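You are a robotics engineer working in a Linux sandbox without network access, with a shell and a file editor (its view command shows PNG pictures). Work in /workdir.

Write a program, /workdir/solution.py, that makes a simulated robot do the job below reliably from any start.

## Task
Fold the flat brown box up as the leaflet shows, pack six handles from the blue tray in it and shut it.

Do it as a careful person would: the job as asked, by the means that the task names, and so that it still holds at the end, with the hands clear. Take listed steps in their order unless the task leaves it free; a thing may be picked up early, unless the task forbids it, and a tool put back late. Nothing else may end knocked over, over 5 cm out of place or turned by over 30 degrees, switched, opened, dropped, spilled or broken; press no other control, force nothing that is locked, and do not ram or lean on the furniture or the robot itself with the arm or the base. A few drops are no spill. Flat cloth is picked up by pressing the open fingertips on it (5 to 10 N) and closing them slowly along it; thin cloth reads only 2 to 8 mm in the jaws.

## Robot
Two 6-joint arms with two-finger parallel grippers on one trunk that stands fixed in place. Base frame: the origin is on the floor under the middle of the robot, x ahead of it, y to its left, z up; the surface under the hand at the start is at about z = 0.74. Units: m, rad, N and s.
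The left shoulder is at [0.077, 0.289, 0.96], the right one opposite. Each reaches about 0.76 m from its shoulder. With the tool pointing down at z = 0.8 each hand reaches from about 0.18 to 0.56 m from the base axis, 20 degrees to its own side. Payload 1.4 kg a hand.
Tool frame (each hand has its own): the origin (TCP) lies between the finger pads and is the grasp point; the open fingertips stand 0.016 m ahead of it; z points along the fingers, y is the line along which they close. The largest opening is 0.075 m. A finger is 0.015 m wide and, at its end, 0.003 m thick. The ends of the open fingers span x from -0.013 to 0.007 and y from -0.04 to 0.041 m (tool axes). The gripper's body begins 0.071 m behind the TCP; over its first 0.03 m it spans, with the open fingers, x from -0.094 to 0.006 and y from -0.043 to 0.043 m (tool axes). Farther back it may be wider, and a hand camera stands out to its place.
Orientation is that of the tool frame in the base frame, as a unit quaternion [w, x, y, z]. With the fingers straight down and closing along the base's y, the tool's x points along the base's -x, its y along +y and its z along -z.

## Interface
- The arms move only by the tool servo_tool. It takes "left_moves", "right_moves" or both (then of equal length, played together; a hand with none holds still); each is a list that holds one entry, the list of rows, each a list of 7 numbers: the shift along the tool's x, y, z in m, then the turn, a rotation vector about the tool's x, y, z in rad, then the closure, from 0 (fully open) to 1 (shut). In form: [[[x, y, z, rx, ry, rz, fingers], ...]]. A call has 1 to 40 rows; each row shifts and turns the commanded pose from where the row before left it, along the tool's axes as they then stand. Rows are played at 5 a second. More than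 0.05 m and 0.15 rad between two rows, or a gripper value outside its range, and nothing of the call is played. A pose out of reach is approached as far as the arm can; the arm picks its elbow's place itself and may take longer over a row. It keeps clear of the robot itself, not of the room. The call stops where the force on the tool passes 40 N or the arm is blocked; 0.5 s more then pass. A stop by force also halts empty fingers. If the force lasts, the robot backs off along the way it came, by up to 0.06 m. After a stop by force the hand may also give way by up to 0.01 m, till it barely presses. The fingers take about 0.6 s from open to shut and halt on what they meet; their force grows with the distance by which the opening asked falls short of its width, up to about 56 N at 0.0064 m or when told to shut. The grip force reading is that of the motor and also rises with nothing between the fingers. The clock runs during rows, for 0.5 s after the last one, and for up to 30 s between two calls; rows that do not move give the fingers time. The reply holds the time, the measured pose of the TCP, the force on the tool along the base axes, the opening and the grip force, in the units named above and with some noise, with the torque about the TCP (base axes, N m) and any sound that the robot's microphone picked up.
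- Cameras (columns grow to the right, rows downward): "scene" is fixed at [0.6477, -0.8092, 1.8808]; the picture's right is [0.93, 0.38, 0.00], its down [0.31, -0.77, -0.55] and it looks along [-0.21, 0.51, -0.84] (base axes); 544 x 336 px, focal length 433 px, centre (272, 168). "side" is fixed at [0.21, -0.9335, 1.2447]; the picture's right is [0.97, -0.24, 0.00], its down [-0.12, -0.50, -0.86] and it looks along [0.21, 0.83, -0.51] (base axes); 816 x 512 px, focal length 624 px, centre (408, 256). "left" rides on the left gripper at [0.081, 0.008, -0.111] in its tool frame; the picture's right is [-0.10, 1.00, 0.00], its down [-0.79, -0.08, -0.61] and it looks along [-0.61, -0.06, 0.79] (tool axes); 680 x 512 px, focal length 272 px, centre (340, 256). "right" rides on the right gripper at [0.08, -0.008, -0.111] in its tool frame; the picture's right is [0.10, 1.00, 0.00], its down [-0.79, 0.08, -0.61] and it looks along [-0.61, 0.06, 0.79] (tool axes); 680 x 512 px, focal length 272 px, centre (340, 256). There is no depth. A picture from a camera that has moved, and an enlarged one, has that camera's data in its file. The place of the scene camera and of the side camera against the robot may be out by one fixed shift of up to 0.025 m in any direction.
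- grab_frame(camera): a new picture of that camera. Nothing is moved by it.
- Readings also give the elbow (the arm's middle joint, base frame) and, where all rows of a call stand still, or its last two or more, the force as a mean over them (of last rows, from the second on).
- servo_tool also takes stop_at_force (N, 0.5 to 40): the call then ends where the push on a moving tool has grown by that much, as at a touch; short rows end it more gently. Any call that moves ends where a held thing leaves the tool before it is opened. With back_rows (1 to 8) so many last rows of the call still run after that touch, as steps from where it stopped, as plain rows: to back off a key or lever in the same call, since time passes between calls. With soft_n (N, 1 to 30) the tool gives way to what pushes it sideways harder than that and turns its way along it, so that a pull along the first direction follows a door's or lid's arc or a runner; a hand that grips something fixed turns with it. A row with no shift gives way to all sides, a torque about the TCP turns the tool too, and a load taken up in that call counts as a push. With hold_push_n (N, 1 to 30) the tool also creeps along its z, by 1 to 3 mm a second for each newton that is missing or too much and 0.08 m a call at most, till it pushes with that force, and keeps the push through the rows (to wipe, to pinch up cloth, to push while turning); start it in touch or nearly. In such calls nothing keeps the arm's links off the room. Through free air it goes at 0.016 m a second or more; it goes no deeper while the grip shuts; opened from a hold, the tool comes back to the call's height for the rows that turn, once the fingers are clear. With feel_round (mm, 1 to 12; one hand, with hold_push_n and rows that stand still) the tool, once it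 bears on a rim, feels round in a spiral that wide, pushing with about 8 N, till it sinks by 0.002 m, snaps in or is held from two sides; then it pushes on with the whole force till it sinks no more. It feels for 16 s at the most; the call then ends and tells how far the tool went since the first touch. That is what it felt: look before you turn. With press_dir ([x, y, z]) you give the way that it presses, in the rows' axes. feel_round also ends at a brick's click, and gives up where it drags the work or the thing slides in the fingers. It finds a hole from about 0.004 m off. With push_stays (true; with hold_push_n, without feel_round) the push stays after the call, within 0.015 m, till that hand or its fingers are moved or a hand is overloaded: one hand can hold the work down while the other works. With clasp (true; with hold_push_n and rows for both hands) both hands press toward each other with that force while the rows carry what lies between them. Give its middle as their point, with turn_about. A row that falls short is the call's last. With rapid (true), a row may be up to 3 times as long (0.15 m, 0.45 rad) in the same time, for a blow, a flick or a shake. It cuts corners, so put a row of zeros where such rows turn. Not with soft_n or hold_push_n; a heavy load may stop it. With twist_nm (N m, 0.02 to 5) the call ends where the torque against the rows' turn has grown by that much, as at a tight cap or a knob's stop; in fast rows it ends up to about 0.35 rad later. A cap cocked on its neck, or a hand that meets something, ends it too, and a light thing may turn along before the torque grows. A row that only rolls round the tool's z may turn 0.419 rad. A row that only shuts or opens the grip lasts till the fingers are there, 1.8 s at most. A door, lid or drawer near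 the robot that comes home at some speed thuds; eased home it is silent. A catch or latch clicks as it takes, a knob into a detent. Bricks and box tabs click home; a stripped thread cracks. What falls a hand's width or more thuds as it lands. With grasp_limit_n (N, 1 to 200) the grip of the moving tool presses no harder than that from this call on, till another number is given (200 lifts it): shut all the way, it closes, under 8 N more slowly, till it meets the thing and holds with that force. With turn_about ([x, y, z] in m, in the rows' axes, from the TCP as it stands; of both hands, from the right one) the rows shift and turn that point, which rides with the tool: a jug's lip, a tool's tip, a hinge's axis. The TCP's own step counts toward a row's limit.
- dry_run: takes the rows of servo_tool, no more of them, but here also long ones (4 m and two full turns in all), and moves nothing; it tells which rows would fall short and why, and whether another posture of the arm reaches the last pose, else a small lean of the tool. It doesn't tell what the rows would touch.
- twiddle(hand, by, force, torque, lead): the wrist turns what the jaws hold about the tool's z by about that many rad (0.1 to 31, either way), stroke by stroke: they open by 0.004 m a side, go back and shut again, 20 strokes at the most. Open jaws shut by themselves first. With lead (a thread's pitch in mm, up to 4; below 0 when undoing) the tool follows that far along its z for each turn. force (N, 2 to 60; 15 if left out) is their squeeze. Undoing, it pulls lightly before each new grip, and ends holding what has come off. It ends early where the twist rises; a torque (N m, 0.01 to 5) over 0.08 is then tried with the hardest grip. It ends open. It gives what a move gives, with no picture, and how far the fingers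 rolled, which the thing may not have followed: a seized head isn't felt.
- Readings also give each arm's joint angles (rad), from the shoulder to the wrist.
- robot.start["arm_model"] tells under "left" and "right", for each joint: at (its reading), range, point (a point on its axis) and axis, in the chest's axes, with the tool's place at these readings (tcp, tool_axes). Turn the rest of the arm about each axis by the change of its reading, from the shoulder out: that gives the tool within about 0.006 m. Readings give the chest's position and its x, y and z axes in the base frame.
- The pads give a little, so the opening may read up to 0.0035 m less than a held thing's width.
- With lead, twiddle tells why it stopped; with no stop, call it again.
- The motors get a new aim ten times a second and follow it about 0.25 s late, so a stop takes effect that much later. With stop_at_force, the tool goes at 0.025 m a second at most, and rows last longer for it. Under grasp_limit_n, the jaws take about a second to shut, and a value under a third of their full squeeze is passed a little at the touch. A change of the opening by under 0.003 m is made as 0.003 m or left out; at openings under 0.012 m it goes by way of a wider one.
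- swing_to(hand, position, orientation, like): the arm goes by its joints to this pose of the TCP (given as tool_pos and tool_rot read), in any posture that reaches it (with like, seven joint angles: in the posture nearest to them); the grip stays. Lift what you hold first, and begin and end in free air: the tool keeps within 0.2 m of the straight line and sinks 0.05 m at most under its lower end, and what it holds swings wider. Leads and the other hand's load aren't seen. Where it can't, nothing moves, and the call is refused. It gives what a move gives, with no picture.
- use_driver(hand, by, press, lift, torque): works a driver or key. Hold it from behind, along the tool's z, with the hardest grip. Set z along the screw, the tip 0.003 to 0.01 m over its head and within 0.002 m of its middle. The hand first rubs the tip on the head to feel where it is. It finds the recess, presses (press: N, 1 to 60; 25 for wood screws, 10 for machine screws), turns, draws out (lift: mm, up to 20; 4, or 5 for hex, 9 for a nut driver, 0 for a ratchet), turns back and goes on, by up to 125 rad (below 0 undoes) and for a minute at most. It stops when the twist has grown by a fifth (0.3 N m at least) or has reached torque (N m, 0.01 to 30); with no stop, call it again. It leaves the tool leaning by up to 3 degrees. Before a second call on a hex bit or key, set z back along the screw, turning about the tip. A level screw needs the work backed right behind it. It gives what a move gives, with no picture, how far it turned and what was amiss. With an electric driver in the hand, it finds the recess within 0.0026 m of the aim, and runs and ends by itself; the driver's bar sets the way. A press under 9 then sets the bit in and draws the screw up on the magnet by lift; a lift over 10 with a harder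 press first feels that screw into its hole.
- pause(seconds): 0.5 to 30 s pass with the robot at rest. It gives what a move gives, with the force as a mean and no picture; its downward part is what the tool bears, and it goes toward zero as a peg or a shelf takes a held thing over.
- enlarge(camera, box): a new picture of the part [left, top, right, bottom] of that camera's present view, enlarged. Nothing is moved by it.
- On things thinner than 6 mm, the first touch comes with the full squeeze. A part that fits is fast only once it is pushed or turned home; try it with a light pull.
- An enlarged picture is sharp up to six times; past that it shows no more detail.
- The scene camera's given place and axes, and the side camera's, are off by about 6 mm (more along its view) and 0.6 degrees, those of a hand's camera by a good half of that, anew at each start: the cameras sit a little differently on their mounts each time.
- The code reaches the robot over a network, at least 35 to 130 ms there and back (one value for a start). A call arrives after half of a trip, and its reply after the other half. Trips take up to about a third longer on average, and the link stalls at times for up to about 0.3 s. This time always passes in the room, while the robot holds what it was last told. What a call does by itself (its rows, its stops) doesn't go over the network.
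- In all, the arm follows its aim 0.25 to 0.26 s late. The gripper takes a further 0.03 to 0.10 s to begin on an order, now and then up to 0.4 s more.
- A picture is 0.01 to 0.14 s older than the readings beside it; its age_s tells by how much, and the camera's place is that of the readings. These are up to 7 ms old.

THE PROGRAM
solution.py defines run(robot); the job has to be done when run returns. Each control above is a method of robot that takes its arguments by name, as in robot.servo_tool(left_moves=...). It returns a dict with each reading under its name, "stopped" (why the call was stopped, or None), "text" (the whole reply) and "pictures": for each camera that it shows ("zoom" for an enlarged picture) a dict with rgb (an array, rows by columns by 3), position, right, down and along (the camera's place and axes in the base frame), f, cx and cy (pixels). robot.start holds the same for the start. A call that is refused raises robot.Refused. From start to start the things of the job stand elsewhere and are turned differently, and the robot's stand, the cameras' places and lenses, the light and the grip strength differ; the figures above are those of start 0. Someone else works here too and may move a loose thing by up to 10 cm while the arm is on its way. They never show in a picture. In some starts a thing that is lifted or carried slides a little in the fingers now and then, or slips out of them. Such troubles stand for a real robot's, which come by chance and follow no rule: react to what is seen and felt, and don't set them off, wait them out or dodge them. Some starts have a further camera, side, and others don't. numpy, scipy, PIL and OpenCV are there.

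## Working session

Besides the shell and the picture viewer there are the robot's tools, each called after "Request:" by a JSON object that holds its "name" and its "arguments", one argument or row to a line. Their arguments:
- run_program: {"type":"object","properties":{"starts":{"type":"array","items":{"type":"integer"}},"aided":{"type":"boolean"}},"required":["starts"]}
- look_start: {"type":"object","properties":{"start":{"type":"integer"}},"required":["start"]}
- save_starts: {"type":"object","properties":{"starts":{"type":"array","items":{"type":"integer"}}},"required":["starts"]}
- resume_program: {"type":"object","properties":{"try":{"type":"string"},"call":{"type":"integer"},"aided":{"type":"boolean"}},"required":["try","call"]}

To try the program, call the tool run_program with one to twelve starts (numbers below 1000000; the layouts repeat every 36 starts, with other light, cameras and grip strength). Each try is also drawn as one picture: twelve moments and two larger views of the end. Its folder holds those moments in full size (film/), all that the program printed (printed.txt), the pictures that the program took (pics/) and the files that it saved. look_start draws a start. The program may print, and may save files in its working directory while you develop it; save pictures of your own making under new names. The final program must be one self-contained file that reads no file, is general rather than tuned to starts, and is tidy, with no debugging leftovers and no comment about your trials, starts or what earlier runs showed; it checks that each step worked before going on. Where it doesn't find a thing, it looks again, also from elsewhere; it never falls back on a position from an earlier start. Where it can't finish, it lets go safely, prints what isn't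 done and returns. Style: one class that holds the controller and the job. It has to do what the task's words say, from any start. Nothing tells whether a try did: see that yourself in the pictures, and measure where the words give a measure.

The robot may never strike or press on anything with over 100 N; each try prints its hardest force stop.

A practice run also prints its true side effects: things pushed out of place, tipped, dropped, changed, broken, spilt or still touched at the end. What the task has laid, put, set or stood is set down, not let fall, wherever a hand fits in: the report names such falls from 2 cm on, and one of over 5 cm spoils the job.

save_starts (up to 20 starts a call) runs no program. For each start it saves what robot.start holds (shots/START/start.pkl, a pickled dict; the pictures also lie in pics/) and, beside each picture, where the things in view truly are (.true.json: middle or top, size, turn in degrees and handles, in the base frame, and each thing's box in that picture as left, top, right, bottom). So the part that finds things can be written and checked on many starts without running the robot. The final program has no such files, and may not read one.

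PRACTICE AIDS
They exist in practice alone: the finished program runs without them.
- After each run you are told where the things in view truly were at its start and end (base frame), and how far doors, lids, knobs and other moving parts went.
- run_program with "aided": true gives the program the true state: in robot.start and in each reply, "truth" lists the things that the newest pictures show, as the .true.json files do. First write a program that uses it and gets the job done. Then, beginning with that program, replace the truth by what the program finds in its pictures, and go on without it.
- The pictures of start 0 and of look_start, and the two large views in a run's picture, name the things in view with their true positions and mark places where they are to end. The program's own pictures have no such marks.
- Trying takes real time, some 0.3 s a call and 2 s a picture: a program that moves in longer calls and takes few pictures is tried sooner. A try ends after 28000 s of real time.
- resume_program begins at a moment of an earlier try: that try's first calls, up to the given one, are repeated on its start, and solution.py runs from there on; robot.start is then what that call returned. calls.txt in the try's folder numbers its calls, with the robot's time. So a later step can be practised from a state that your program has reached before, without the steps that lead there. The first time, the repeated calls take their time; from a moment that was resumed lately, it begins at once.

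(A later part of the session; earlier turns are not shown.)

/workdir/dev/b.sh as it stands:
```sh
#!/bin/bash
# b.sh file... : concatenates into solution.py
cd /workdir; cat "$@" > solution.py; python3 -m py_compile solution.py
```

View /tmp/m.png

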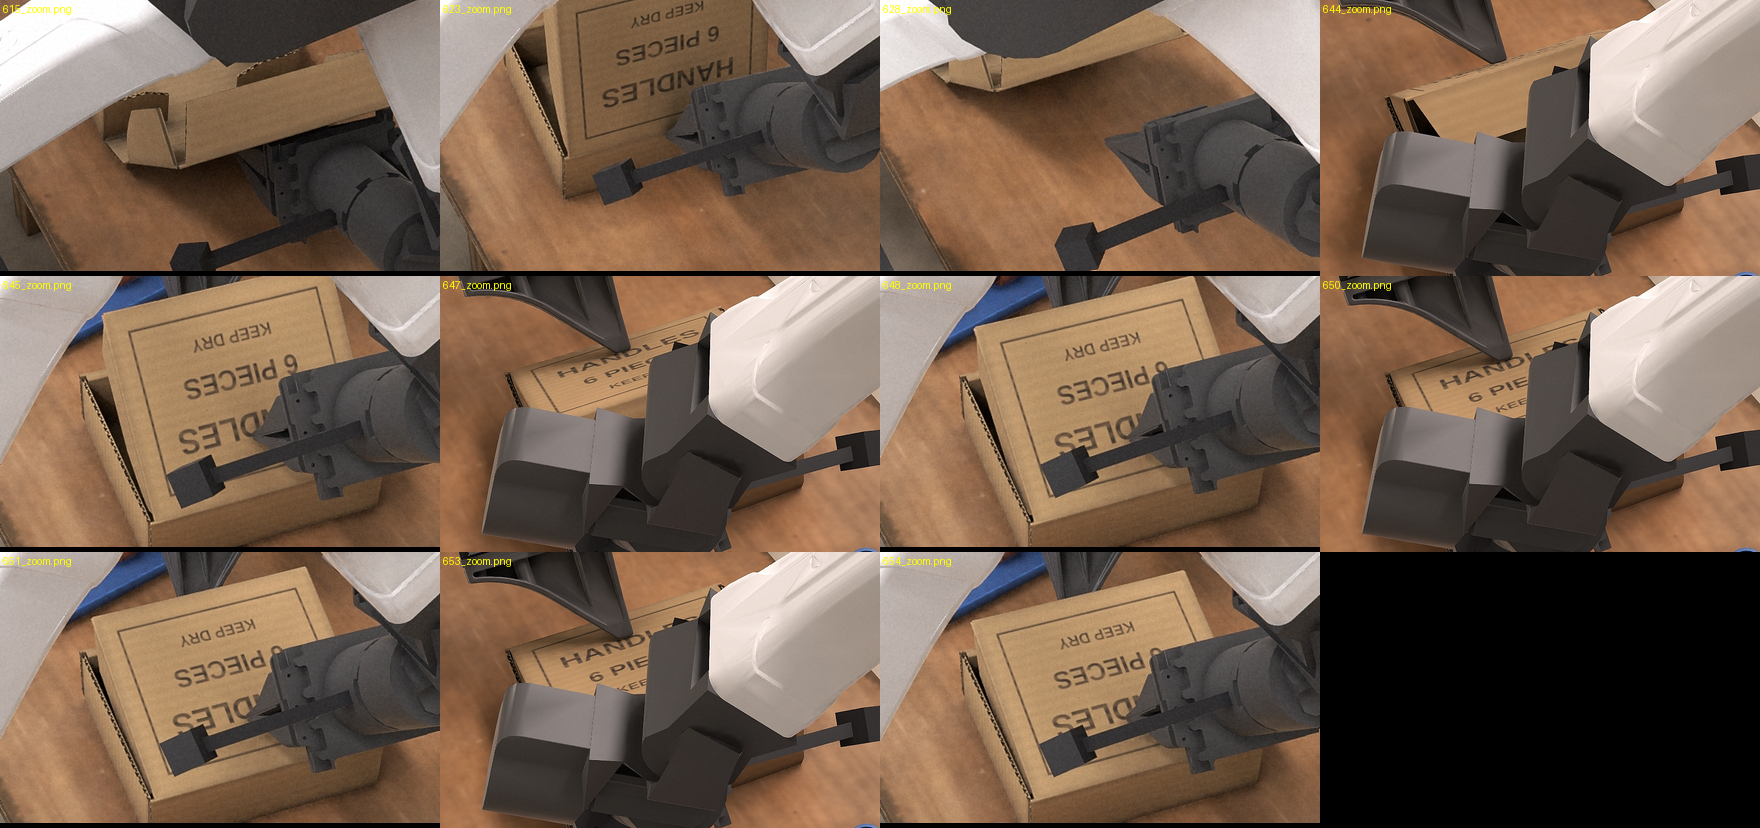

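```bash
cd /workdir; ls; ls src dev; wc -l src/*; cat src/b.sh; cat src/a_geo.py
```

```text
__pycache__
dev
pics
runs
shots
solution.py
src
start0
dev:
b.sh
body.pkl
cal.py
e1.py
e2.py
e3.py
e4.py
e5.py
e6.py
e7.py
e8.py
e9.py
ex.py
f1.py
f2.py
f3.py
f4.py
last.sh
lay.pkl
lay.py
layouts.json
lib.py
mont.py
off.py
prim.py
reach.py
reach2.py
rig.py
st_5_ajar.pkl
st_5_ears.pkl
st_5_front.pkl
st_5_leftcal.pkl
st_5_lid45.pkl
st_5_lidfree.pkl
st_5_lidup.pkl
st_5_pinned.pkl
st_5_sides.pkl
st_5_slid.pkl
st_5_under.pkl
st_5_walled.pkl
st_5_wings.pkl
top.py
tru.py
trueB.pkl
util.py
vis.py
vis0.py

src:
a_geo.py
b.sh
b_vis.py
c_ctl.py
d_job.py
e1.py
e2.py
e2_front.py
e3.py
x_dev.py
  176 src/a_geo.py
    2 src/b.sh
  273 src/b_vis.py
  190 src/c_ctl.py
  233 src/d_job.py
   10 src/e1.py
   59 src/e2.py
   59 src/e2_front.py
   23 src/e3.py
   78 src/x_dev.py
 1103 total
#!/bin/bash
cd /workdir/src; cat a_geo.py b_vis.py c_ctl.py d_job.py "$@" > ../solution.py; python3 -m py_compile ../solution.py
"""Folds a flat mailer box, packs the six handles from the blue tray into it and shuts it.

Lengths are in metres and hinge angles in degrees, except where a name or a docstring says millimetres.
The box frame has its origin on the table under the middle of the base, u toward the side wall that is
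farther from the robot, v toward the front wall and z up.
"""
import itertools

import cv2
import numpy as np
from scipy.ndimage import map_coordinates
from scipy.spatial.transform import Rotation

A, inv, norm, rad, deg = np.array, np.linalg.inv, np.linalg.norm, np.radians, np.degrees
TABLE = 0.74
UP = A([0, 0, 1.0])


# ---------------------------------------------------------------- geometry

def mm(*values):
    return A(values, float) / 1000


def unit(vector):
    return A(vector, float) / norm(vector)


def rot(vector):
    return Rotation.from_rotvec(A(vector, float)).as_matrix()


def rotvec(R):
    return Rotation.from_matrix(R).as_rotvec()


def pose(point=(0, 0, 0), R=np.eye(3)):
    T = np.eye(4)
    T[:3, :3], T[:3, 3] = R, point
    return T


def move(T, points):
    return A(points) @ T[:3, :3].T + T[:3, 3]


def turn_about(point, vector):
    R = rot(vector)
    return pose(point - R @ point, R)


def axes(z, x):
    z = unit(z)
    x = unit(A(x, float) - np.dot(x, z) * z)
    return np.c_[x, np.cross(z, x), z]


def raised(T, millimetres):
    return pose(UP * millimetres / 1000) @ T


def difference(T, T0):
    """The shift and the turn that lead from T0 to T, in the axes that both are given in."""
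    return np.r_[T[:3, 3] - T0[:3, 3], rotvec(T[:3, :3] @ T0[:3, :3].T)]


def nudged(T, change):
    return pose(T[:3, 3] + change[:3], rot(change[3:]) @ T[:3, :3])


def place_pose(place):
    return pose([place[0], place[1], TABLE], rot(UP * place[2]))


# ---------------------------------------------------------------- the arms

HANDS = ('left', 'right')
SHOULDER = {'left': A([0.06, 0.3, 0.96]), 'right': A([0.06, -0.3, 0.96])}
UPPER_ARM, FOREARM, FOREARM_BEND = 0.264, 0.2523, 0.2405
WRIST_RANGE = A([1.536, 1.536, 2.059])
STIFFNESS = A([80, 80, 80, 10, 10, 10.0])
TIP = pose([0, 0, 0.016])
PLATE_CORNER = A([0.18, 0.845])


def forward(hand, q):
    """The TCP's pose for the six joint angles."""
    out, across = A([np.cos(q[0]), np.sin(q[0]), 0]), A([-np.sin(q[0]), np.cos(q[0]), 0])
    way = lambda pitch: np.sin(pitch) * out + np.cos(pitch) * UP
    link = way(q[1] + q[2] + q[3])
    wrist = SHOULDER[hand] + 0.02 * out + UPPER_ARM * way(q[1]) + FOREARM * way(q[1] + q[2] - FOREARM_BEND) + 0.074 * link
    z = np.cos(q[4]) * link + np.sin(q[4]) * across
    x = rot(z * q[5]) @ np.cross(across, link)
    return pose(wrist + 0.1665 * z + 0.044 * x, np.c_[x, np.cross(z, x), z])


def posture(hand, T):
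    """Joint angles for a pose of the TCP, the Jacobian there, the joints' places and the room left to the limits."""
    x, z = T[:3, 0], T[:3, 2]
    wrist = T[:3, 3] - 0.1665 * z - 0.044 * x
    heading = np.arctan2(*(wrist - SHOULDER[hand])[[1, 0]])
    out, across = A([np.cos(heading), np.sin(heading), 0]), A([-np.sin(heading), np.cos(heading), 0])
    way = lambda pitch: np.sin(pitch) * out + np.cos(pitch) * UP
    pitch = np.arctan2(z @ out, z[2]) % (2 * np.pi)
    shoulder, knuckle = SHOULDER[hand] + 0.02 * out, wrist - 0.074 * way(pitch)
    span = norm(knuckle - shoulder)
    bend = np.arccos(np.clip((span ** 2 - UPPER_ARM ** 2 - FOREARM ** 2) / (2 * UPPER_ARM * FOREARM), -1, 1))
    lift = np.arctan2((knuckle - shoulder) @ out, knuckle[2] - shoulder[2]) - np.arctan2(
        FOREARM * np.sin(bend), UPPER_ARM + FOREARM * np.cos(bend))
    level = np.cross(across, way(pitch))
    q = A([heading, lift, bend + FOREARM_BEND, pitch - lift - bend - FOREARM_BEND, np.arcsin(np.clip(z @ across, -1, 1)),
           np.arctan2(np.cross(level, x) @ z, level @ x)])
    joints = A([SHOULDER[hand], shoulder, shoulder + UPPER_ARM * way(lift), knuckle, wrist, wrist])
    shafts = A([UP, across, across, across, -level, z])
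    room = min(*(WRIST_RANGE - abs(q[3:])), 3.05 - q[2], 8 * (UPPER_ARM + FOREARM - span))
    return dict(q=q, J=np.c_[np.cross(shafts, T[:3, 3] - joints), shafts].T, joints=joints, room=room,
                slack=UPPER_ARM + FOREARM - span)


def eased(hand, T):
    """The pose, leant toward the shoulder about the TCP as far as the arm needs to reach it."""
    for _ in range(30):
        arm = posture(hand, T)
        if arm['slack'] > 0.012:
            break
        T = turn_about(T[:3, 3], -rad(1.5) * arm['J'][3:, 1]) @ T
    return T


# An arm's errors: the offsets of its six joint readings, and a shift of the whole arm.
JOINT_OFFSET = rad([0, -1.7, 2.3, 0, 0, 0])
JOINT_SPREAD = rad([0.5, 0.5, 0.5, 2.5, 2.5, 2.5])
SAG, SAG_LEVER = A([0, 0.09, -0.03, 0.09, 0.09, 0]), A([0, 0.33, 0.2, 0.03, 0, 0])
FINGER_SET = pose(mm(-1.1, -0.3, 0.7))


def sag(T, J):
    """How far each joint bends under the hand's weight, beyond what is usual."""
    weight = np.r_[-UP, np.cross(UP, T[:3, :3] @ [-0.04, 0, -0.1])]
    return SAG * (J.T @ weight - SAG_LEVER)


def true_tool(hand, reading, errors):
    """Where the TCP is when it is read at this pose."""
    arm = posture(hand, reading)
    return pose(errors[6:]) @ forward(hand, arm['q'] + errors[:6] + sag(reading, arm['J'])) @ FINGER_SET


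HAND_BALLS = A([
    (0, 0, 8, 7), (-4, 0, -8, 11), (-14, 0, -2, 6), (-22, 0, -14, 8), (-8, 0, -28, 17), (-32, 0, -32, 11),
    (-12, 0, -50, 25), (-45, 0, -50, 22),
    (-78, 0, -52, 17), (-12, 25, -75, 20), (-12, -25, -75, 20), (-45, 25, -75, 20), (-45, -25, -75, 20),
    (-78, 25, -78, 20), (-78, -25, -78, 20), (-44, 0, -110, 34), (-44, 0, -145, 34), (-44, 0, -178, 34),
    (20, 0, -118, 10), (50, 0, -115, 10), (80, 0, -111, 20)]) / 1000


def arm_balls(hand, T):
    """Balls (x, y, z, radius) that cover the hand and its arm."""
    arm = posture(hand, T)
    _, shoulder, elbow, knuckle, wrist, _ = arm['joints']
    shaft, back = arm['J'][3:, 4], np.cross(unit(knuckle - elbow), arm['J'][3:, 3])
    balls = [[*(wrist + 0.05 * shaft), 0.035], [*(knuckle + 0.045 * shaft + 0.02 * unit(wrist - knuckle)), 0.03],
             [*knuckle, 0.04]]
    balls += [[*(elbow + (knuckle - elbow) * t + back * 0.058 * (1 - t)), 0.035] for t in np.linspace(0, 0.85, 6)]
    balls += [[*(shoulder + (elbow - shoulder) * t), 0.042] for t in np.linspace(0.4, 1, 4)]
    return np.vstack([np.c_[move(T, HAND_BALLS[:, :3]), HAND_BALLS[:, 3]], balls])


def clearance(balls, others):
    return float((norm(balls[:, None, :3] - others[None, :, :3], axis=2) - balls[:, None, 3] - others[None, :, 3]).min())


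def body_clearance(balls):
    """How far the balls stay from the plate that the arms stand on."""
    return float((norm(np.maximum(balls[:, [0, 2]] - PLATE_CORNER, 0), axis=1) - balls[:, 3]).min())
```

```bash
cd /workdir; cat src/b_vis.py; cat src/c_ctl.py
```

```text
# ---------------------------------------------------------------- the blank

CARD = 0.0028


def blank_panels():
    """The panels of the blank: parent, a point of the crease, the way out from it, outline (mm)."""
    both = lambda half: half + [(-u, v) for u, v in half[::-1]]
    table = {
        'base': (None, (0, 0), 0, both([(86.5, -76.5), (86.5, 76.5)])),
        'front': ('base', (0, 76.5), 90, both([(88, 76.5), (88, 124.7)])),
        'rim': ('front', (0, 124.7), 90, both([(83.3, 124.7), (83, 131.5)])),
        'inner': ('rim', (0, 131.5), 90, both([(83, 131.5), (80.3, 176.5)])),
        'back': ('base', (0, -76.5), -90, both([(86.5, -124.7), (86.5, -76.5)])),
        'lid': ('back', (0, -124.7), -90, both([(82, -267), (82, -124.7)])),
        'flap': ('lid', (0, -267), -90, both([(64.7, -305), (77, -267)])),
    }
    for name, k in (('far', 1), ('near', -1)):
        flip = lambda points: [(k * u, v) for u, v in points][::k]
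        table[name + ' side'] = ('base', (k * 86.5, 0), 90 - 90 * k,
                                 flip([(86.5, -73.1), (134.4, -73.1), (134.4, 73.1), (86.5, 73.1)]))
        table[name + ' front ear'] = (name + ' side', (k * 110, 73.1), 90,
                                      flip([(89.5, 73.1), (132, 73.1), (132, 113), (122, 132), (89.5, 132)]))
        table[name + ' back ear'] = (name + ' side', (k * 110, -73.1), -90,
                                     flip([(89.5, -127), (122, -127), (132, -107), (132, -73.1), (89.5, -73.1)]))
        table[name + ' wing'] = ('lid', (k * 82, -200), 90 - 90 * k,
                                 flip([(82, -258), (121.3, -243), (121.3, -173), (113, -156), (105, -143),
                                       (95, -133), (82, -127.5)]))
    panels = {}
    for name, (parent, point, way, outline) in table.items():
        corners = np.c_[A(outline) / 1000, np.full(len(outline), CARD / 2)]
        panels[name] = dict(parent=parent, point=A([point[0] / 1000, point[1] / 1000, CARD / 2]), way=rad(way),
                            axis=np.cross(rot(UP * rad(way))[:, 0], UP), corners=corners,
                            chain=(panels[parent]['chain'] + [name]) if parent else [])
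    return panels


PANELS = blank_panels()
NAMES = list(PANELS)
HINGES = NAMES[1:]


def edge_samples(step=0.005):
    """Points along every panel's outline and along the slots: place, direction, panel, kind."""
    rows = []
    for k, (name, panel) in enumerate(PANELS.items()):
        creases = [p for n, p in PANELS.items() if p['parent'] and name in (n, p['parent'])]
        lines = [(a, b, None) for a, b in zip(panel['corners'], np.roll(panel['corners'], -1, 0))]
        if name == 'base':
            lines += [(A([u, 0.0698, CARD]), A([u + 0.034, 0.0698, CARD]), SLOT) for u in (-0.064, 0.030)]
        for a, b, kind in lines:
            length = norm(b - a)
            folded = any(max(norm(np.cross(q - p['point'], p['axis'])) for q in (a, b)) < 0.001
                         for p in creases)
            count = int(length / step)
            for t in (np.arange(count) + 0.5) / max(count, 1):
                point = a + (b - a) * t
                if name == 'inner' and point[1] > 0.176 and 0.03 < abs(point[0]) < 0.064:
                    point = point + [0, 0.0025, 0]
                rows.append([*point, *(b - a) / length, k, kind or (CREASE if folded else CUT)])
    rows = A(rows)
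    return rows[:, :3], rows[:, 3:6], rows[:, 6].astype(int), rows[:, 7].astype(int)


CREASE, CUT, SLOT = range(3)
EDGE_POINT, EDGE_WAY, EDGE_PANEL, EDGE_KIND = edge_samples()


def carried_by(hinge):
    return [k for k, name in enumerate(NAMES) if hinge in PANELS[name]['chain']]


def panel_poses(B, angles):
    """For each panel, the map from the flat blank to where it is now."""
    poses = {'base': B}
    for name in HINGES:
        panel = PANELS[name]
        poses[name] = poses[panel['parent']] @ turn_about(panel['point'], panel['axis'] * rad(angles[name]))
    return poses


def behind(lengths, angles, short, roll):
    """Where a leaning fingertip backs a row of panels, this far short of their end (mm, in the first crease's frame)."""
    way = lambda angle: A([np.cos(rad(angle)), np.sin(rad(angle))])
    totals = np.cumsum(angles)
    end = [0, 1.4] + way(totals) @ lengths
    return end - short * way(max(totals[-1], 100 + roll)) + 1.4 * way(totals[-1] - 90)


def card_hits(poses, eye, points):
    """For each panel, how far along the ray from eye to each point it is met (1 is at the point)."""
    hits = np.full((len(NAMES), len(points)), np.inf)
    for k, name in enumerate(NAMES):
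        back = inv(poses[name])
        origin = move(back, eye)
        rays = move(back, points) - origin
        t = (CARD / 2 - origin[2]) / np.where(abs(rays[:, 2]) < 1e-9, 1e-9, rays[:, 2])
        flat = origin[:2] + rays[:, :2] * t[:, None]
        corners = PANELS[name]['corners'][:, :2]
        sides = np.roll(corners, -1, 0) - corners
        inward = np.c_[-sides[:, 1], sides[:, 0]]
        inside = (flat @ inward.T >= np.sum(corners * inward, 1)).all(1) & (t > 0)
        hits[k, inside] = t[inside]
    return hits


def prepare(picture):
    """Adds the colour planes that the searches use."""
    rgb = cv2.GaussianBlur(picture['rgb'].astype(np.float32), (0, 0), 0.8)
    red, green, blue = rgb[..., 0], rgb[..., 1], rgb[..., 2]
    brown = (red - blue > 0.2 * red + 3) & (green > blue)
    return dict(picture, hue=(green - (red + blue) / 2) / np.maximum(red - blue, 8), light=np.log(rgb.mean(2) + 6),
                brown=brown, other=cv2.dilate((~brown).astype(np.uint8), np.ones((5, 5), np.uint8)))


def pixels(view, C, points):
    local = (A(points) - C[:3, 3]) @ C[:3, :3]
    return local[..., :2] / np.maximum(local[..., 2:], 1e-3) * view['f'] + [view['cx'], view['cy']]


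def sample(plane, uv, order=1, outside=None):
    extra = dict(mode='nearest') if outside is None else dict(mode='constant', cval=outside)
    return map_coordinates(plane, [uv[..., 1] - 0.5, uv[..., 0] - 0.5], order=order, **extra)


def visible_edges(view, C, B, angles, only=None):
    """The card's edges that this camera should see: outlines against the table, and cut edges before card."""
    poses = panel_poses(B, angles)
    index = np.arange(len(EDGE_KIND)) if only is None else np.flatnonzero(np.isin(EDGE_PANEL, only))
    T = A([poses[name] for name in NAMES])[EDGE_PANEL[index]]
    point = np.einsum('nij,nj->ni', T[:, :3, :3], EDGE_POINT[index]) + T[:, :3, 3]
    way, normal = np.einsum('nij,nj->ni', T[:, :3, :3], EDGE_WAY[index]), T[:, :3, 2]
    eye = C[:3, 3]
    ray = point - eye
    across = np.cross(way, ray)
    across /= norm(across, axis=1, keepdims=True)
    across *= np.sign(np.sum(across * np.cross(way, normal), 1) + 1e-12)[:, None]
    rim = point + normal * (CARD / 2 * np.sign(np.sum(normal * across, 1)))[:, None]
    distance = norm(ray, axis=1)
    hidden = card_hits(poses, eye, point)
    hidden[EDGE_PANEL[index], np.arange(len(index))] = np.inf
    seen = (hidden.min(0) > 1 - 0.004 / distance) & (ray @ C[:3, 2] > 0.04)
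    beyond = np.minimum(*[card_hits(poses, eye, rim + across * gap).min(0) for gap in (0.0012, 0.004)])
    kind = EDGE_KIND[index]
    outline = np.isinf(beyond) & (kind != SLOT)
    before_card = (kind == SLOT) | ((kind == CUT) & np.isfinite(beyond) & ((beyond - 1) * distance > 0.008))
    point = np.where(outline[:, None], rim, point)
    uv = pixels(view, C, point)
    along = pixels(view, C, point + way * 1e-4) - uv
    scale = norm(along, axis=1) / 1e-4
    along /= scale[:, None] * 1e-4 + 1e-12
    out = np.c_[-along[:, 1], along[:, 0]]
    out *= np.sign(np.sum(out * (pixels(view, C, point + across * 1e-4) - uv), 1))[:, None]
    keep = seen & (outline | before_card) & (sample(view['other'], uv, 0, 1) == 0)
    found = dict(point=point, uv=uv, along=along, out=out, outline=outline, panel=EDGE_PANEL[index],
                 worth=np.clip(scale * 0.005 / 5, 0, 1))
    return {key: value[keep] for key, value in found.items()}, poses


def edge_response(view, edges, reach):
    """How much like the expected edge the picture looks across each one; 1 is a clear edge."""
    offsets = np.arange(-reach - 4, reach + 4.01, 0.5)
    line = edges['uv'][:, None] + offsets[None, :, None] * edges['out'][:, None]
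    band = line[None] + A([-2.0, 0, 2.0])[:, None, None, None] * edges['along'][None, :, None]
    hue, light = sample(view['hue'], band).mean(0), sample(view['light'], band).mean(0)
    run = lambda plane, kernel: cv2.filter2D(plane, -1, A([kernel], np.float32), borderType=cv2.BORDER_REPLICATE)
    step = run(hue, np.r_[np.ones(4), 0, -np.ones(4)] / 4) / 0.05
    dark = np.minimum(run(light, np.r_[np.ones(4) / 4, np.zeros(2), -np.ones(5) / 5, np.zeros(6)]),
                      run(light, np.r_[np.zeros(6), -np.ones(5) / 5, np.zeros(2), np.ones(4) / 4])) / 0.10
    shade = abs(run(light, np.r_[np.ones(4), 0, -np.ones(4)] / 4)) / 0.25
    response = np.where(edges['outline'][:, None], step, np.maximum(dark, np.minimum(shade, 0.9)))
    response[sample(view['other'], line, 0, 1) > 0] = 0
    return offsets[8:-8], response[:, 8:-8]


def edge_score(view, C, B, angles, only=None, reach=2):
    """Evidence for a state of the box: edges found where it puts them count for it, missing ones against."""
    edges, _ = visible_edges(view, C, B, angles, only)
    if not len(edges['uv']):
        return 0.0
    offsets, response = edge_response(view, edges, reach)
    best = (np.clip(response, 0, 1) * (1 - 0.3 * (offsets / reach) ** 2)).max(1)
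    return float(np.sum((best - 0.45) * edges['worth']))


def fit_box(view, camera, state, cover, angles, free, reaches):
    """Fits the state and the free hinges (name: spread in degrees) to one picture.

    The state ends with the box's place; camera gives the camera's pose for a state.
    """
    count = len(state)
    prior = np.r_[state, rad([angles[name] for name in free])]
    known = np.diag(np.r_[np.zeros(count), rad(list(free.values())) ** -2.0])
    known[:count, :count] = inv(cover)
    x, angles = prior.copy(), dict(angles)
    swings = [difference(camera(state + step), camera(state)) / 1e-5 for step in np.eye(count)[:-3] * 1e-5]
    for reach in reaches:
        C, B = camera(x[:count]), place_pose(x[count - 3:count])
        edges, poses = visible_edges(view, C, B, angles)
        if len(edges['uv']) < 10:
            return None
        miss, strength = edge_misses(view, edges, reach)
        P = edges['point']
        pull = np.stack([np.sum((pixels(view, C, P + e) - edges['uv']) * edges['out'], 1) / 1e-5
                         for e in np.eye(3) * 1e-5], 1)
        motions = [-swing[:3] - np.cross(swing[3:], P - C[:3, 3]) for swing in swings]
        motions += [A([1.0, 0, 0]), A([0, 1.0, 0]), np.cross(UP, P - B[:3, 3])]
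        for name in free:
            T, moved = poses[name], np.isin(edges['panel'], carried_by(name))
            motions.append(np.cross(T[:3, :3] @ PANELS[name]['axis'], P - move(T, PANELS[name]['point'])) * moved[:, None])
        J = np.stack([np.sum(pull * motion, 1) for motion in motions], 1)
        trust = (strength > 0.5) * edges['worth'] * np.where(edges['outline'], 1, 0.3) / max(1.5, reach / 2) ** 2
        change = np.zeros(len(x))
        for _ in range(5):
            weight = trust / (1 + ((miss - J @ change) / max(0.8, reach / 4)) ** 2)
            information = J.T @ (J * weight[:, None]) + known
            change = np.linalg.solve(information, J.T @ (weight * miss) + known @ (prior - x))
        x += change
        angles.update(zip(free, deg(x[count:])))
    good, cover = (strength > 0.5) & (abs(miss - J @ change) < 1.5), inv(information)
    return dict(state=x[:count], cover=cover[:count, :count], angles=angles, edges=edges, ok=good,
                doubts=dict(zip(free, deg(np.sqrt(np.diag(cover)[count:])))),
                good=float(np.sum(good * edges['worth'])), share=float(np.average(good, weights=edges['worth'])))


def edge_misses(view, edges, reach):
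    """How far across itself each edge lies from the likeliest edge in the picture, and how clear that one is."""
    offsets, response = edge_response(view, edges, reach)
    rows, last = np.arange(len(response)), len(offsets) - 2
    j = np.clip((np.minimum(response, 1.0) + 0.1 * response - 0.2 * abs(offsets) / reach).argmax(1), 1, last)
    for _ in range(3):
        j = np.clip(j + (response[rows, j + 1] > response[rows, j]) - (response[rows, j - 1] > response[rows, j]), 1, last)
    a, b, c = response[rows, j - 1], response[rows, j], response[rows, j + 1]
    return offsets[j] + np.clip(0.25 * (a - c) / np.minimum(a - 2 * b + c, -1e-6), -0.5, 0.5), b


FINGER = A([[6.3, 23.3, -60], [6.3, 23.4, -50], [6.3, 15.6, -31], [6.3, 7.5, -12], [6.3, 2.6, 15.3], [6.3, 0, 15.3],
            [-5.7, 0, 15.3], [-23.4, 0, -8], [-42.9, 0, -38]]) / 1000


def fit_mount(view, mount, gap):
    """Corrects the camera's place on the hand by the outline of the open fingers."""
    points, ways = [], []
    for k in (1, -1):
        corners = (FINGER + [0, gap / 2, 0]) * [1, k, 1]
        for a, b, count in zip(corners, corners[1:], (1, 5, 5, 8, 2, 4, 6, 6)):
            points += [a + (b - a) * t for t in (np.arange(count) + 0.5) / count]
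            ways += [unit(b - a) * k] * count
    points, ways = A(points), A(ways)
    light = cv2.GaussianBlur(view['rgb'].max(2).astype(np.float32), (0, 0), 0.6)
    shifted = lambda x: pose(mount[:3, 3] + x[:3], mount[:3, :3] @ rot(x[3:]))
    spread, x = np.r_[[0.003] * 3, [0.0045] * 3], np.zeros(6)
    for reach in (20, 14, 10, 6, 4, 3, 3):
        uv = pixels(view, shifted(x), points)
        along = pixels(view, shifted(x), points + ways * 1e-4) - uv
        out = np.c_[-along[:, 1], along[:, 0]] / norm(along, axis=1, keepdims=True)
        offsets = np.arange(-reach, reach + 0.01, 0.25)
        across = lambda shift: sample(light, uv[:, None] + (offsets + shift)[None, :, None] * out[:, None])
        response = across(1) - across(-1)
        miss, clear = offsets[response.argmax(1)], response.max(1) > 12
        J = np.stack([np.sum((pixels(view, shifted(x + e), points) - uv) * out, 1) / 1e-5 for e in np.eye(6) * 1e-5], 1)
        change = np.zeros(6)
        for _ in range(5):
            weight = clear / 0.36 / (1 + ((miss - J @ change) / max(0.4, reach / 6)) ** 2)
            change = np.linalg.solve(J.T @ (J * weight[:, None]) + np.diag(spread ** -2.0), J.T @ (weight * miss) - x / spread ** 2)
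        x += change
    return shifted(x), int(np.sum(clear & (abs(miss - J @ change) < 1)))


def camera_pose(picture):
    return pose(picture['position'], np.c_[picture['right'], picture['down'], picture['along']])


# ---------------------------------------------------------------- the controller and the job

ERRORS = {'left': slice(0, 9), 'right': slice(9, 18)}
PARK = {'left': pose([0.27, 0.27, 0.96], axes(-UP, [-1, 0, 0])), 'right': pose([0.27, -0.33, 0.96], axes(-UP, [-1, 0, 0]))}
LOCAL_SPREAD = np.r_[[0.0008] * 3, [rad(0.35)] * 3]
TRAVEL_HEIGHT = TABLE + 0.11
FULL_WIDTH = 75
PRESS = 19.5
UPRIGHT = 87.5


class Unfinished(Exception):
    """A step that could not be done."""


class BoxPacker:
    """Moves the arms, keeps track of the box and does the job step by step."""

    def __init__(self, robot):
        self.robot, self.reading = robot, robot.start
        self.command = {hand: self.measured(hand) for hand in HANDS}
        self.width = {hand: FULL_WIDTH for hand in HANDS}
        self.trim = {hand: np.zeros(6) for hand in HANDS}
        self.local = {hand: np.zeros(6) for hand in HANDS}
        self.angles = {name: 0.0 for name in HINGES}
        self.mount, self.grasp, self.extra = {}, {}, np.zeros(3)
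        self.state = self.cover = None

    # ------------------------------------------------------------ what is known

    def start_estimate(self, place, spread):
        """Sets up the estimate: each arm's errors, which nearly cancel at the work, and the box's place."""
        self.state, self.cover = np.r_[np.zeros(18), place], np.diag(np.r_[np.zeros(18), spread] ** 2)
        work = pose([place[0], place[1], TABLE + 0.02], axes(-UP, [-1, 0, 0]))
        for hand, part in ERRORS.items():
            site = work if hand == 'right' else pose([0, 0.15, 0]) @ work
            self.state[part][:6] = JOINT_OFFSET
            spread = np.diag(np.r_[JOINT_SPREAD, [0.004 if hand == 'right' else 0.012] * 3])
            spread[6:, :6] = -posture(hand, site)['J'][:3] * JOINT_SPREAD
            self.state[part][6:] = -posture(hand, site)['J'][:3] @ JOINT_OFFSET
            self.cover[part, part] = spread @ spread.T

    @property
    def B(self):
        return place_pose(self.state[-3:])

    def doubt(self, shift, turn):
        """The box may have moved by about so many millimetres and degrees."""
        self.cover[-3:, -3:] += np.diag([shift / 1000, shift / 1000, rad(turn)]) ** 2

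    def measured(self, hand):
        w, x, y, z = self.reading[hand + '_tool_rot']
        return pose(self.reading[hand + '_tool_pos'], Rotation.from_quat([x, y, z, w]).as_matrix())

    def gap(self, hand):
        return self.reading[hand + '_finger_gap'] * 1000

    def tool(self, hand):
        return nudged(true_tool(hand, self.measured(hand), self.state[ERRORS[hand]]), self.local[hand])

    def tip(self, hand):
        """The pose of the point between the fingertips, in the box frame."""
        return inv(self.B) @ self.tool(hand) @ TIP

    # ------------------------------------------------------------ moving

    def aim(self, hand, tip, force=(0, 0, 0), at=None):
        """The command that puts the fingertips at tip and lets them push there, or at another point (box frame)."""
        B, errors = self.B, self.state[ERRORS[hand]]
        T = pose(-errors[6:]) @ nudged(B @ tip @ inv(TIP), -self.local[hand]) @ inv(FINGER_SET)
        arm, force = posture(hand, T), B[:3, :3] @ force
        lever = move(B, tip[:3, 3] if at is None else at) - (B @ tip @ inv(TIP))[:3, 3]
        give = arm['J'].T @ np.r_[force, np.cross(lever, force)] / STIFFNESS
        return forward(hand, arm['q'] - errors[:6] - sag(T, arm['J']) + self.trim[hand] + give)

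    def play(self, hand, path, **options):
        """Plays (command, width in millimetres) pairs, with rows put in between as needed. True if all were played."""
        rows, commands, last = [], [], self.command[hand]
        for target, width in path:
            step = difference(target, last)
            count = int(max(norm(step[:3]) / 0.047, norm(step[3:]) / 0.147)) + 1
            for k in range(1, count + 1):
                commands.append(nudged(last, step * k / count))
                row = difference(inv(([self.command[hand]] + commands)[-2]) @ commands[-1], np.eye(4))
                rows.append([*map(float, row), float(np.clip(1 - width / FULL_WIDTH, 0, 1))])
            last, self.width[hand] = target, width
        for k in range(0, len(rows), 40):
            self.reading = self.robot.servo_tool(**{hand + '_moves': [rows[k:k + 40]]}, **options)
            self.command[hand] = commands[k:k + 40][-1]
            if self.reading['stopped'] or 'out of reach' in self.reading['text']:
                self.command[hand] = self.measured(hand)
                return False
        return True

    def go(self, hand, *commands, width=None, rest=0, **options):
        width = self.width[hand] if width is None else width
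        return self.play(hand, [(T, width) for T in commands + commands[-1:] * rest], **options)

    def grip(self, hand, width, **options):
        return self.go(hand, self.command[hand], width=width, **options)

    def wait(self, seconds):
        self.reading = self.robot.pause(seconds=seconds)

    def travel(self, hand, target, width=None, height=TRAVEL_HEIGHT):
        """Goes through free air to a command: up, across by the joints, and down."""
        here = self.command[hand]
        if norm(difference(self.measured(hand), here)[3:]) > rad(1.5):
            here = self.command[hand] = self.measured(hand)
        lifted = lambda T: eased(hand, raised(T, max(0.0, height - T[2, 3]) * 1000))
        q0, q1 = posture(hand, lifted(here))['q'], posture(hand, lifted(target))['q']
        count = int(max(abs(q1 - q0).max() / 0.11, norm(target[:3, 3] - here[:3, 3]) / 0.04)) + 1
        across = [lifted(forward(hand, q0 + (q1 - q0) * k / count)) for k in range(count + 1)]
        return self.go(hand, *across, target, width=width, rest=1)

    def approach(self, hand, tip, width, height=TRAVEL_HEIGHT):
        self.trim[hand] = np.zeros(6)
        return self.travel(hand, self.aim(hand, tip), width, height)

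    def settle(self, hand, tip):
        """Goes to a pose in free air and takes out what the joints' friction leaves of the way."""
        self.go(hand, self.aim(hand, tip), rest=1)
        for _ in range(2):
            miss = difference(tip, self.tip(hand))
            if norm(miss[:2]) < 0.0012 and abs(miss[2]) < 0.003 and norm(miss[3:]) < rad(0.6):
                break
            wanted = posture(hand, self.aim(hand, tip))['q'] - self.trim[hand]
            self.trim[hand] += np.clip(0.7 * (wanted - posture(hand, self.measured(hand))['q']), -0.05, 0.05)
            self.go(hand, self.aim(hand, tip), rest=1)

    def follow(self, hand, tip, at, width, force, limit=4, **options):
        """One step against springy card: pushes at a point, and learns how much more force the next step needs."""
        self.play(hand, [(self.aim(hand, tip, force + self.extra, at), width)] * 2, **options)
        T = self.B @ tip @ inv(TIP)
        J = posture(hand, T)['J']
        J = self.B[:3, :3].T @ (J[:3] + np.cross(J[3:].T, move(self.B, at) - T[:3, 3]).T)
        miss = at - move(self.tip(hand) @ inv(tip), at)
        self.extra = 0.8 * self.extra + 0.6 * np.linalg.solve(J / STIFFNESS @ J.T, miss)
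        self.extra *= min(1, limit / norm(self.extra))
        self.note('follow', hand, np.round(force + self.extra, 1), np.round(miss * 1000))
        return miss

    def park(self, hand):
        self.travel(hand, PARK[hand], FULL_WIDTH)

    def choose(self, hand, options, poses, handled=(), cost=lambda option: 0, avoid=(), fixed=None):
        """The option whose fingertip poses (box frame) leave most room to joint limits, card and the other arm."""
        panels = panel_poses(self.B, self.angles)
        card = np.vstack([move(panels[name], EDGE_POINT[EDGE_PANEL == k]) for k, name in enumerate(NAMES)
                          if name not in handled or name == 'base'])
        card = np.c_[card, np.full(len(card), CARD / 2)][card[:, 2] > TABLE + 0.012]
        other = HANDS[hand == 'left']
        obstacles = np.vstack([card] + [arm_balls(other, T) + [0, 0, 0, 0.012]
                                        for T in [self.measured(other)] + [self.B @ tip for tip in avoid]])
        rated = []
        for option in options:
            tools = [self.B @ tip @ inv(TIP) for tip in poses(option)]
            room = min(posture(hand, T)['room'] for T in tools)
            balls = [arm_balls(hand, T) for T in tools]
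            free = min(clearance(np.vstack(balls[:fixed]), obstacles), body_clearance(np.vstack(balls)))
            rated.append((min(room, 0.25) + min(room - 0.08, 0) * 5 + min(free, 0.008) * 25 - cost(option), room, free, option))
        _, room, free, option = max(rated, key=lambda entry: entry[0])
        self.note('choose', hand, option, 'room %.2f free %.0f' % (room, free * 1000))
        return option

    def note(self, *words):
        pass

    # ------------------------------------------------------------ looking

    def picture(self, hand):
        view = prepare(self.robot.grab_frame(camera=hand)['pictures'][hand])
        if hand not in self.mount:
            self.mount[hand], _ = fit_mount(view, inv(self.measured(hand)) @ camera_pose(view), self.gap(hand) / 1000)
        return view

    def camera(self, hand, state):
        """The pose of a hand's camera for a state that begins with the tool's passing error."""
        return nudged(true_tool(hand, self.measured(hand), state[6:][ERRORS[hand]]), state[:6]) @ self.mount[hand]

    def fit(self, hand, view, place, angles, free, reaches):
        state, cover = np.r_[np.zeros(6), self.state[:-3], place], np.diag(np.r_[LOCAL_SPREAD ** 2, np.zeros(21)])
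        cover[6:, 6:] = self.cover
        return fit_box(view, lambda x: self.camera(hand, x), state, cover, angles, free, reaches)

    def accept(self, hand, found):
        self.local[hand], self.state = found['state'][:6], found['state'][6:]
        self.cover, self.angles = found['cover'][6:, 6:], found['angles']
```

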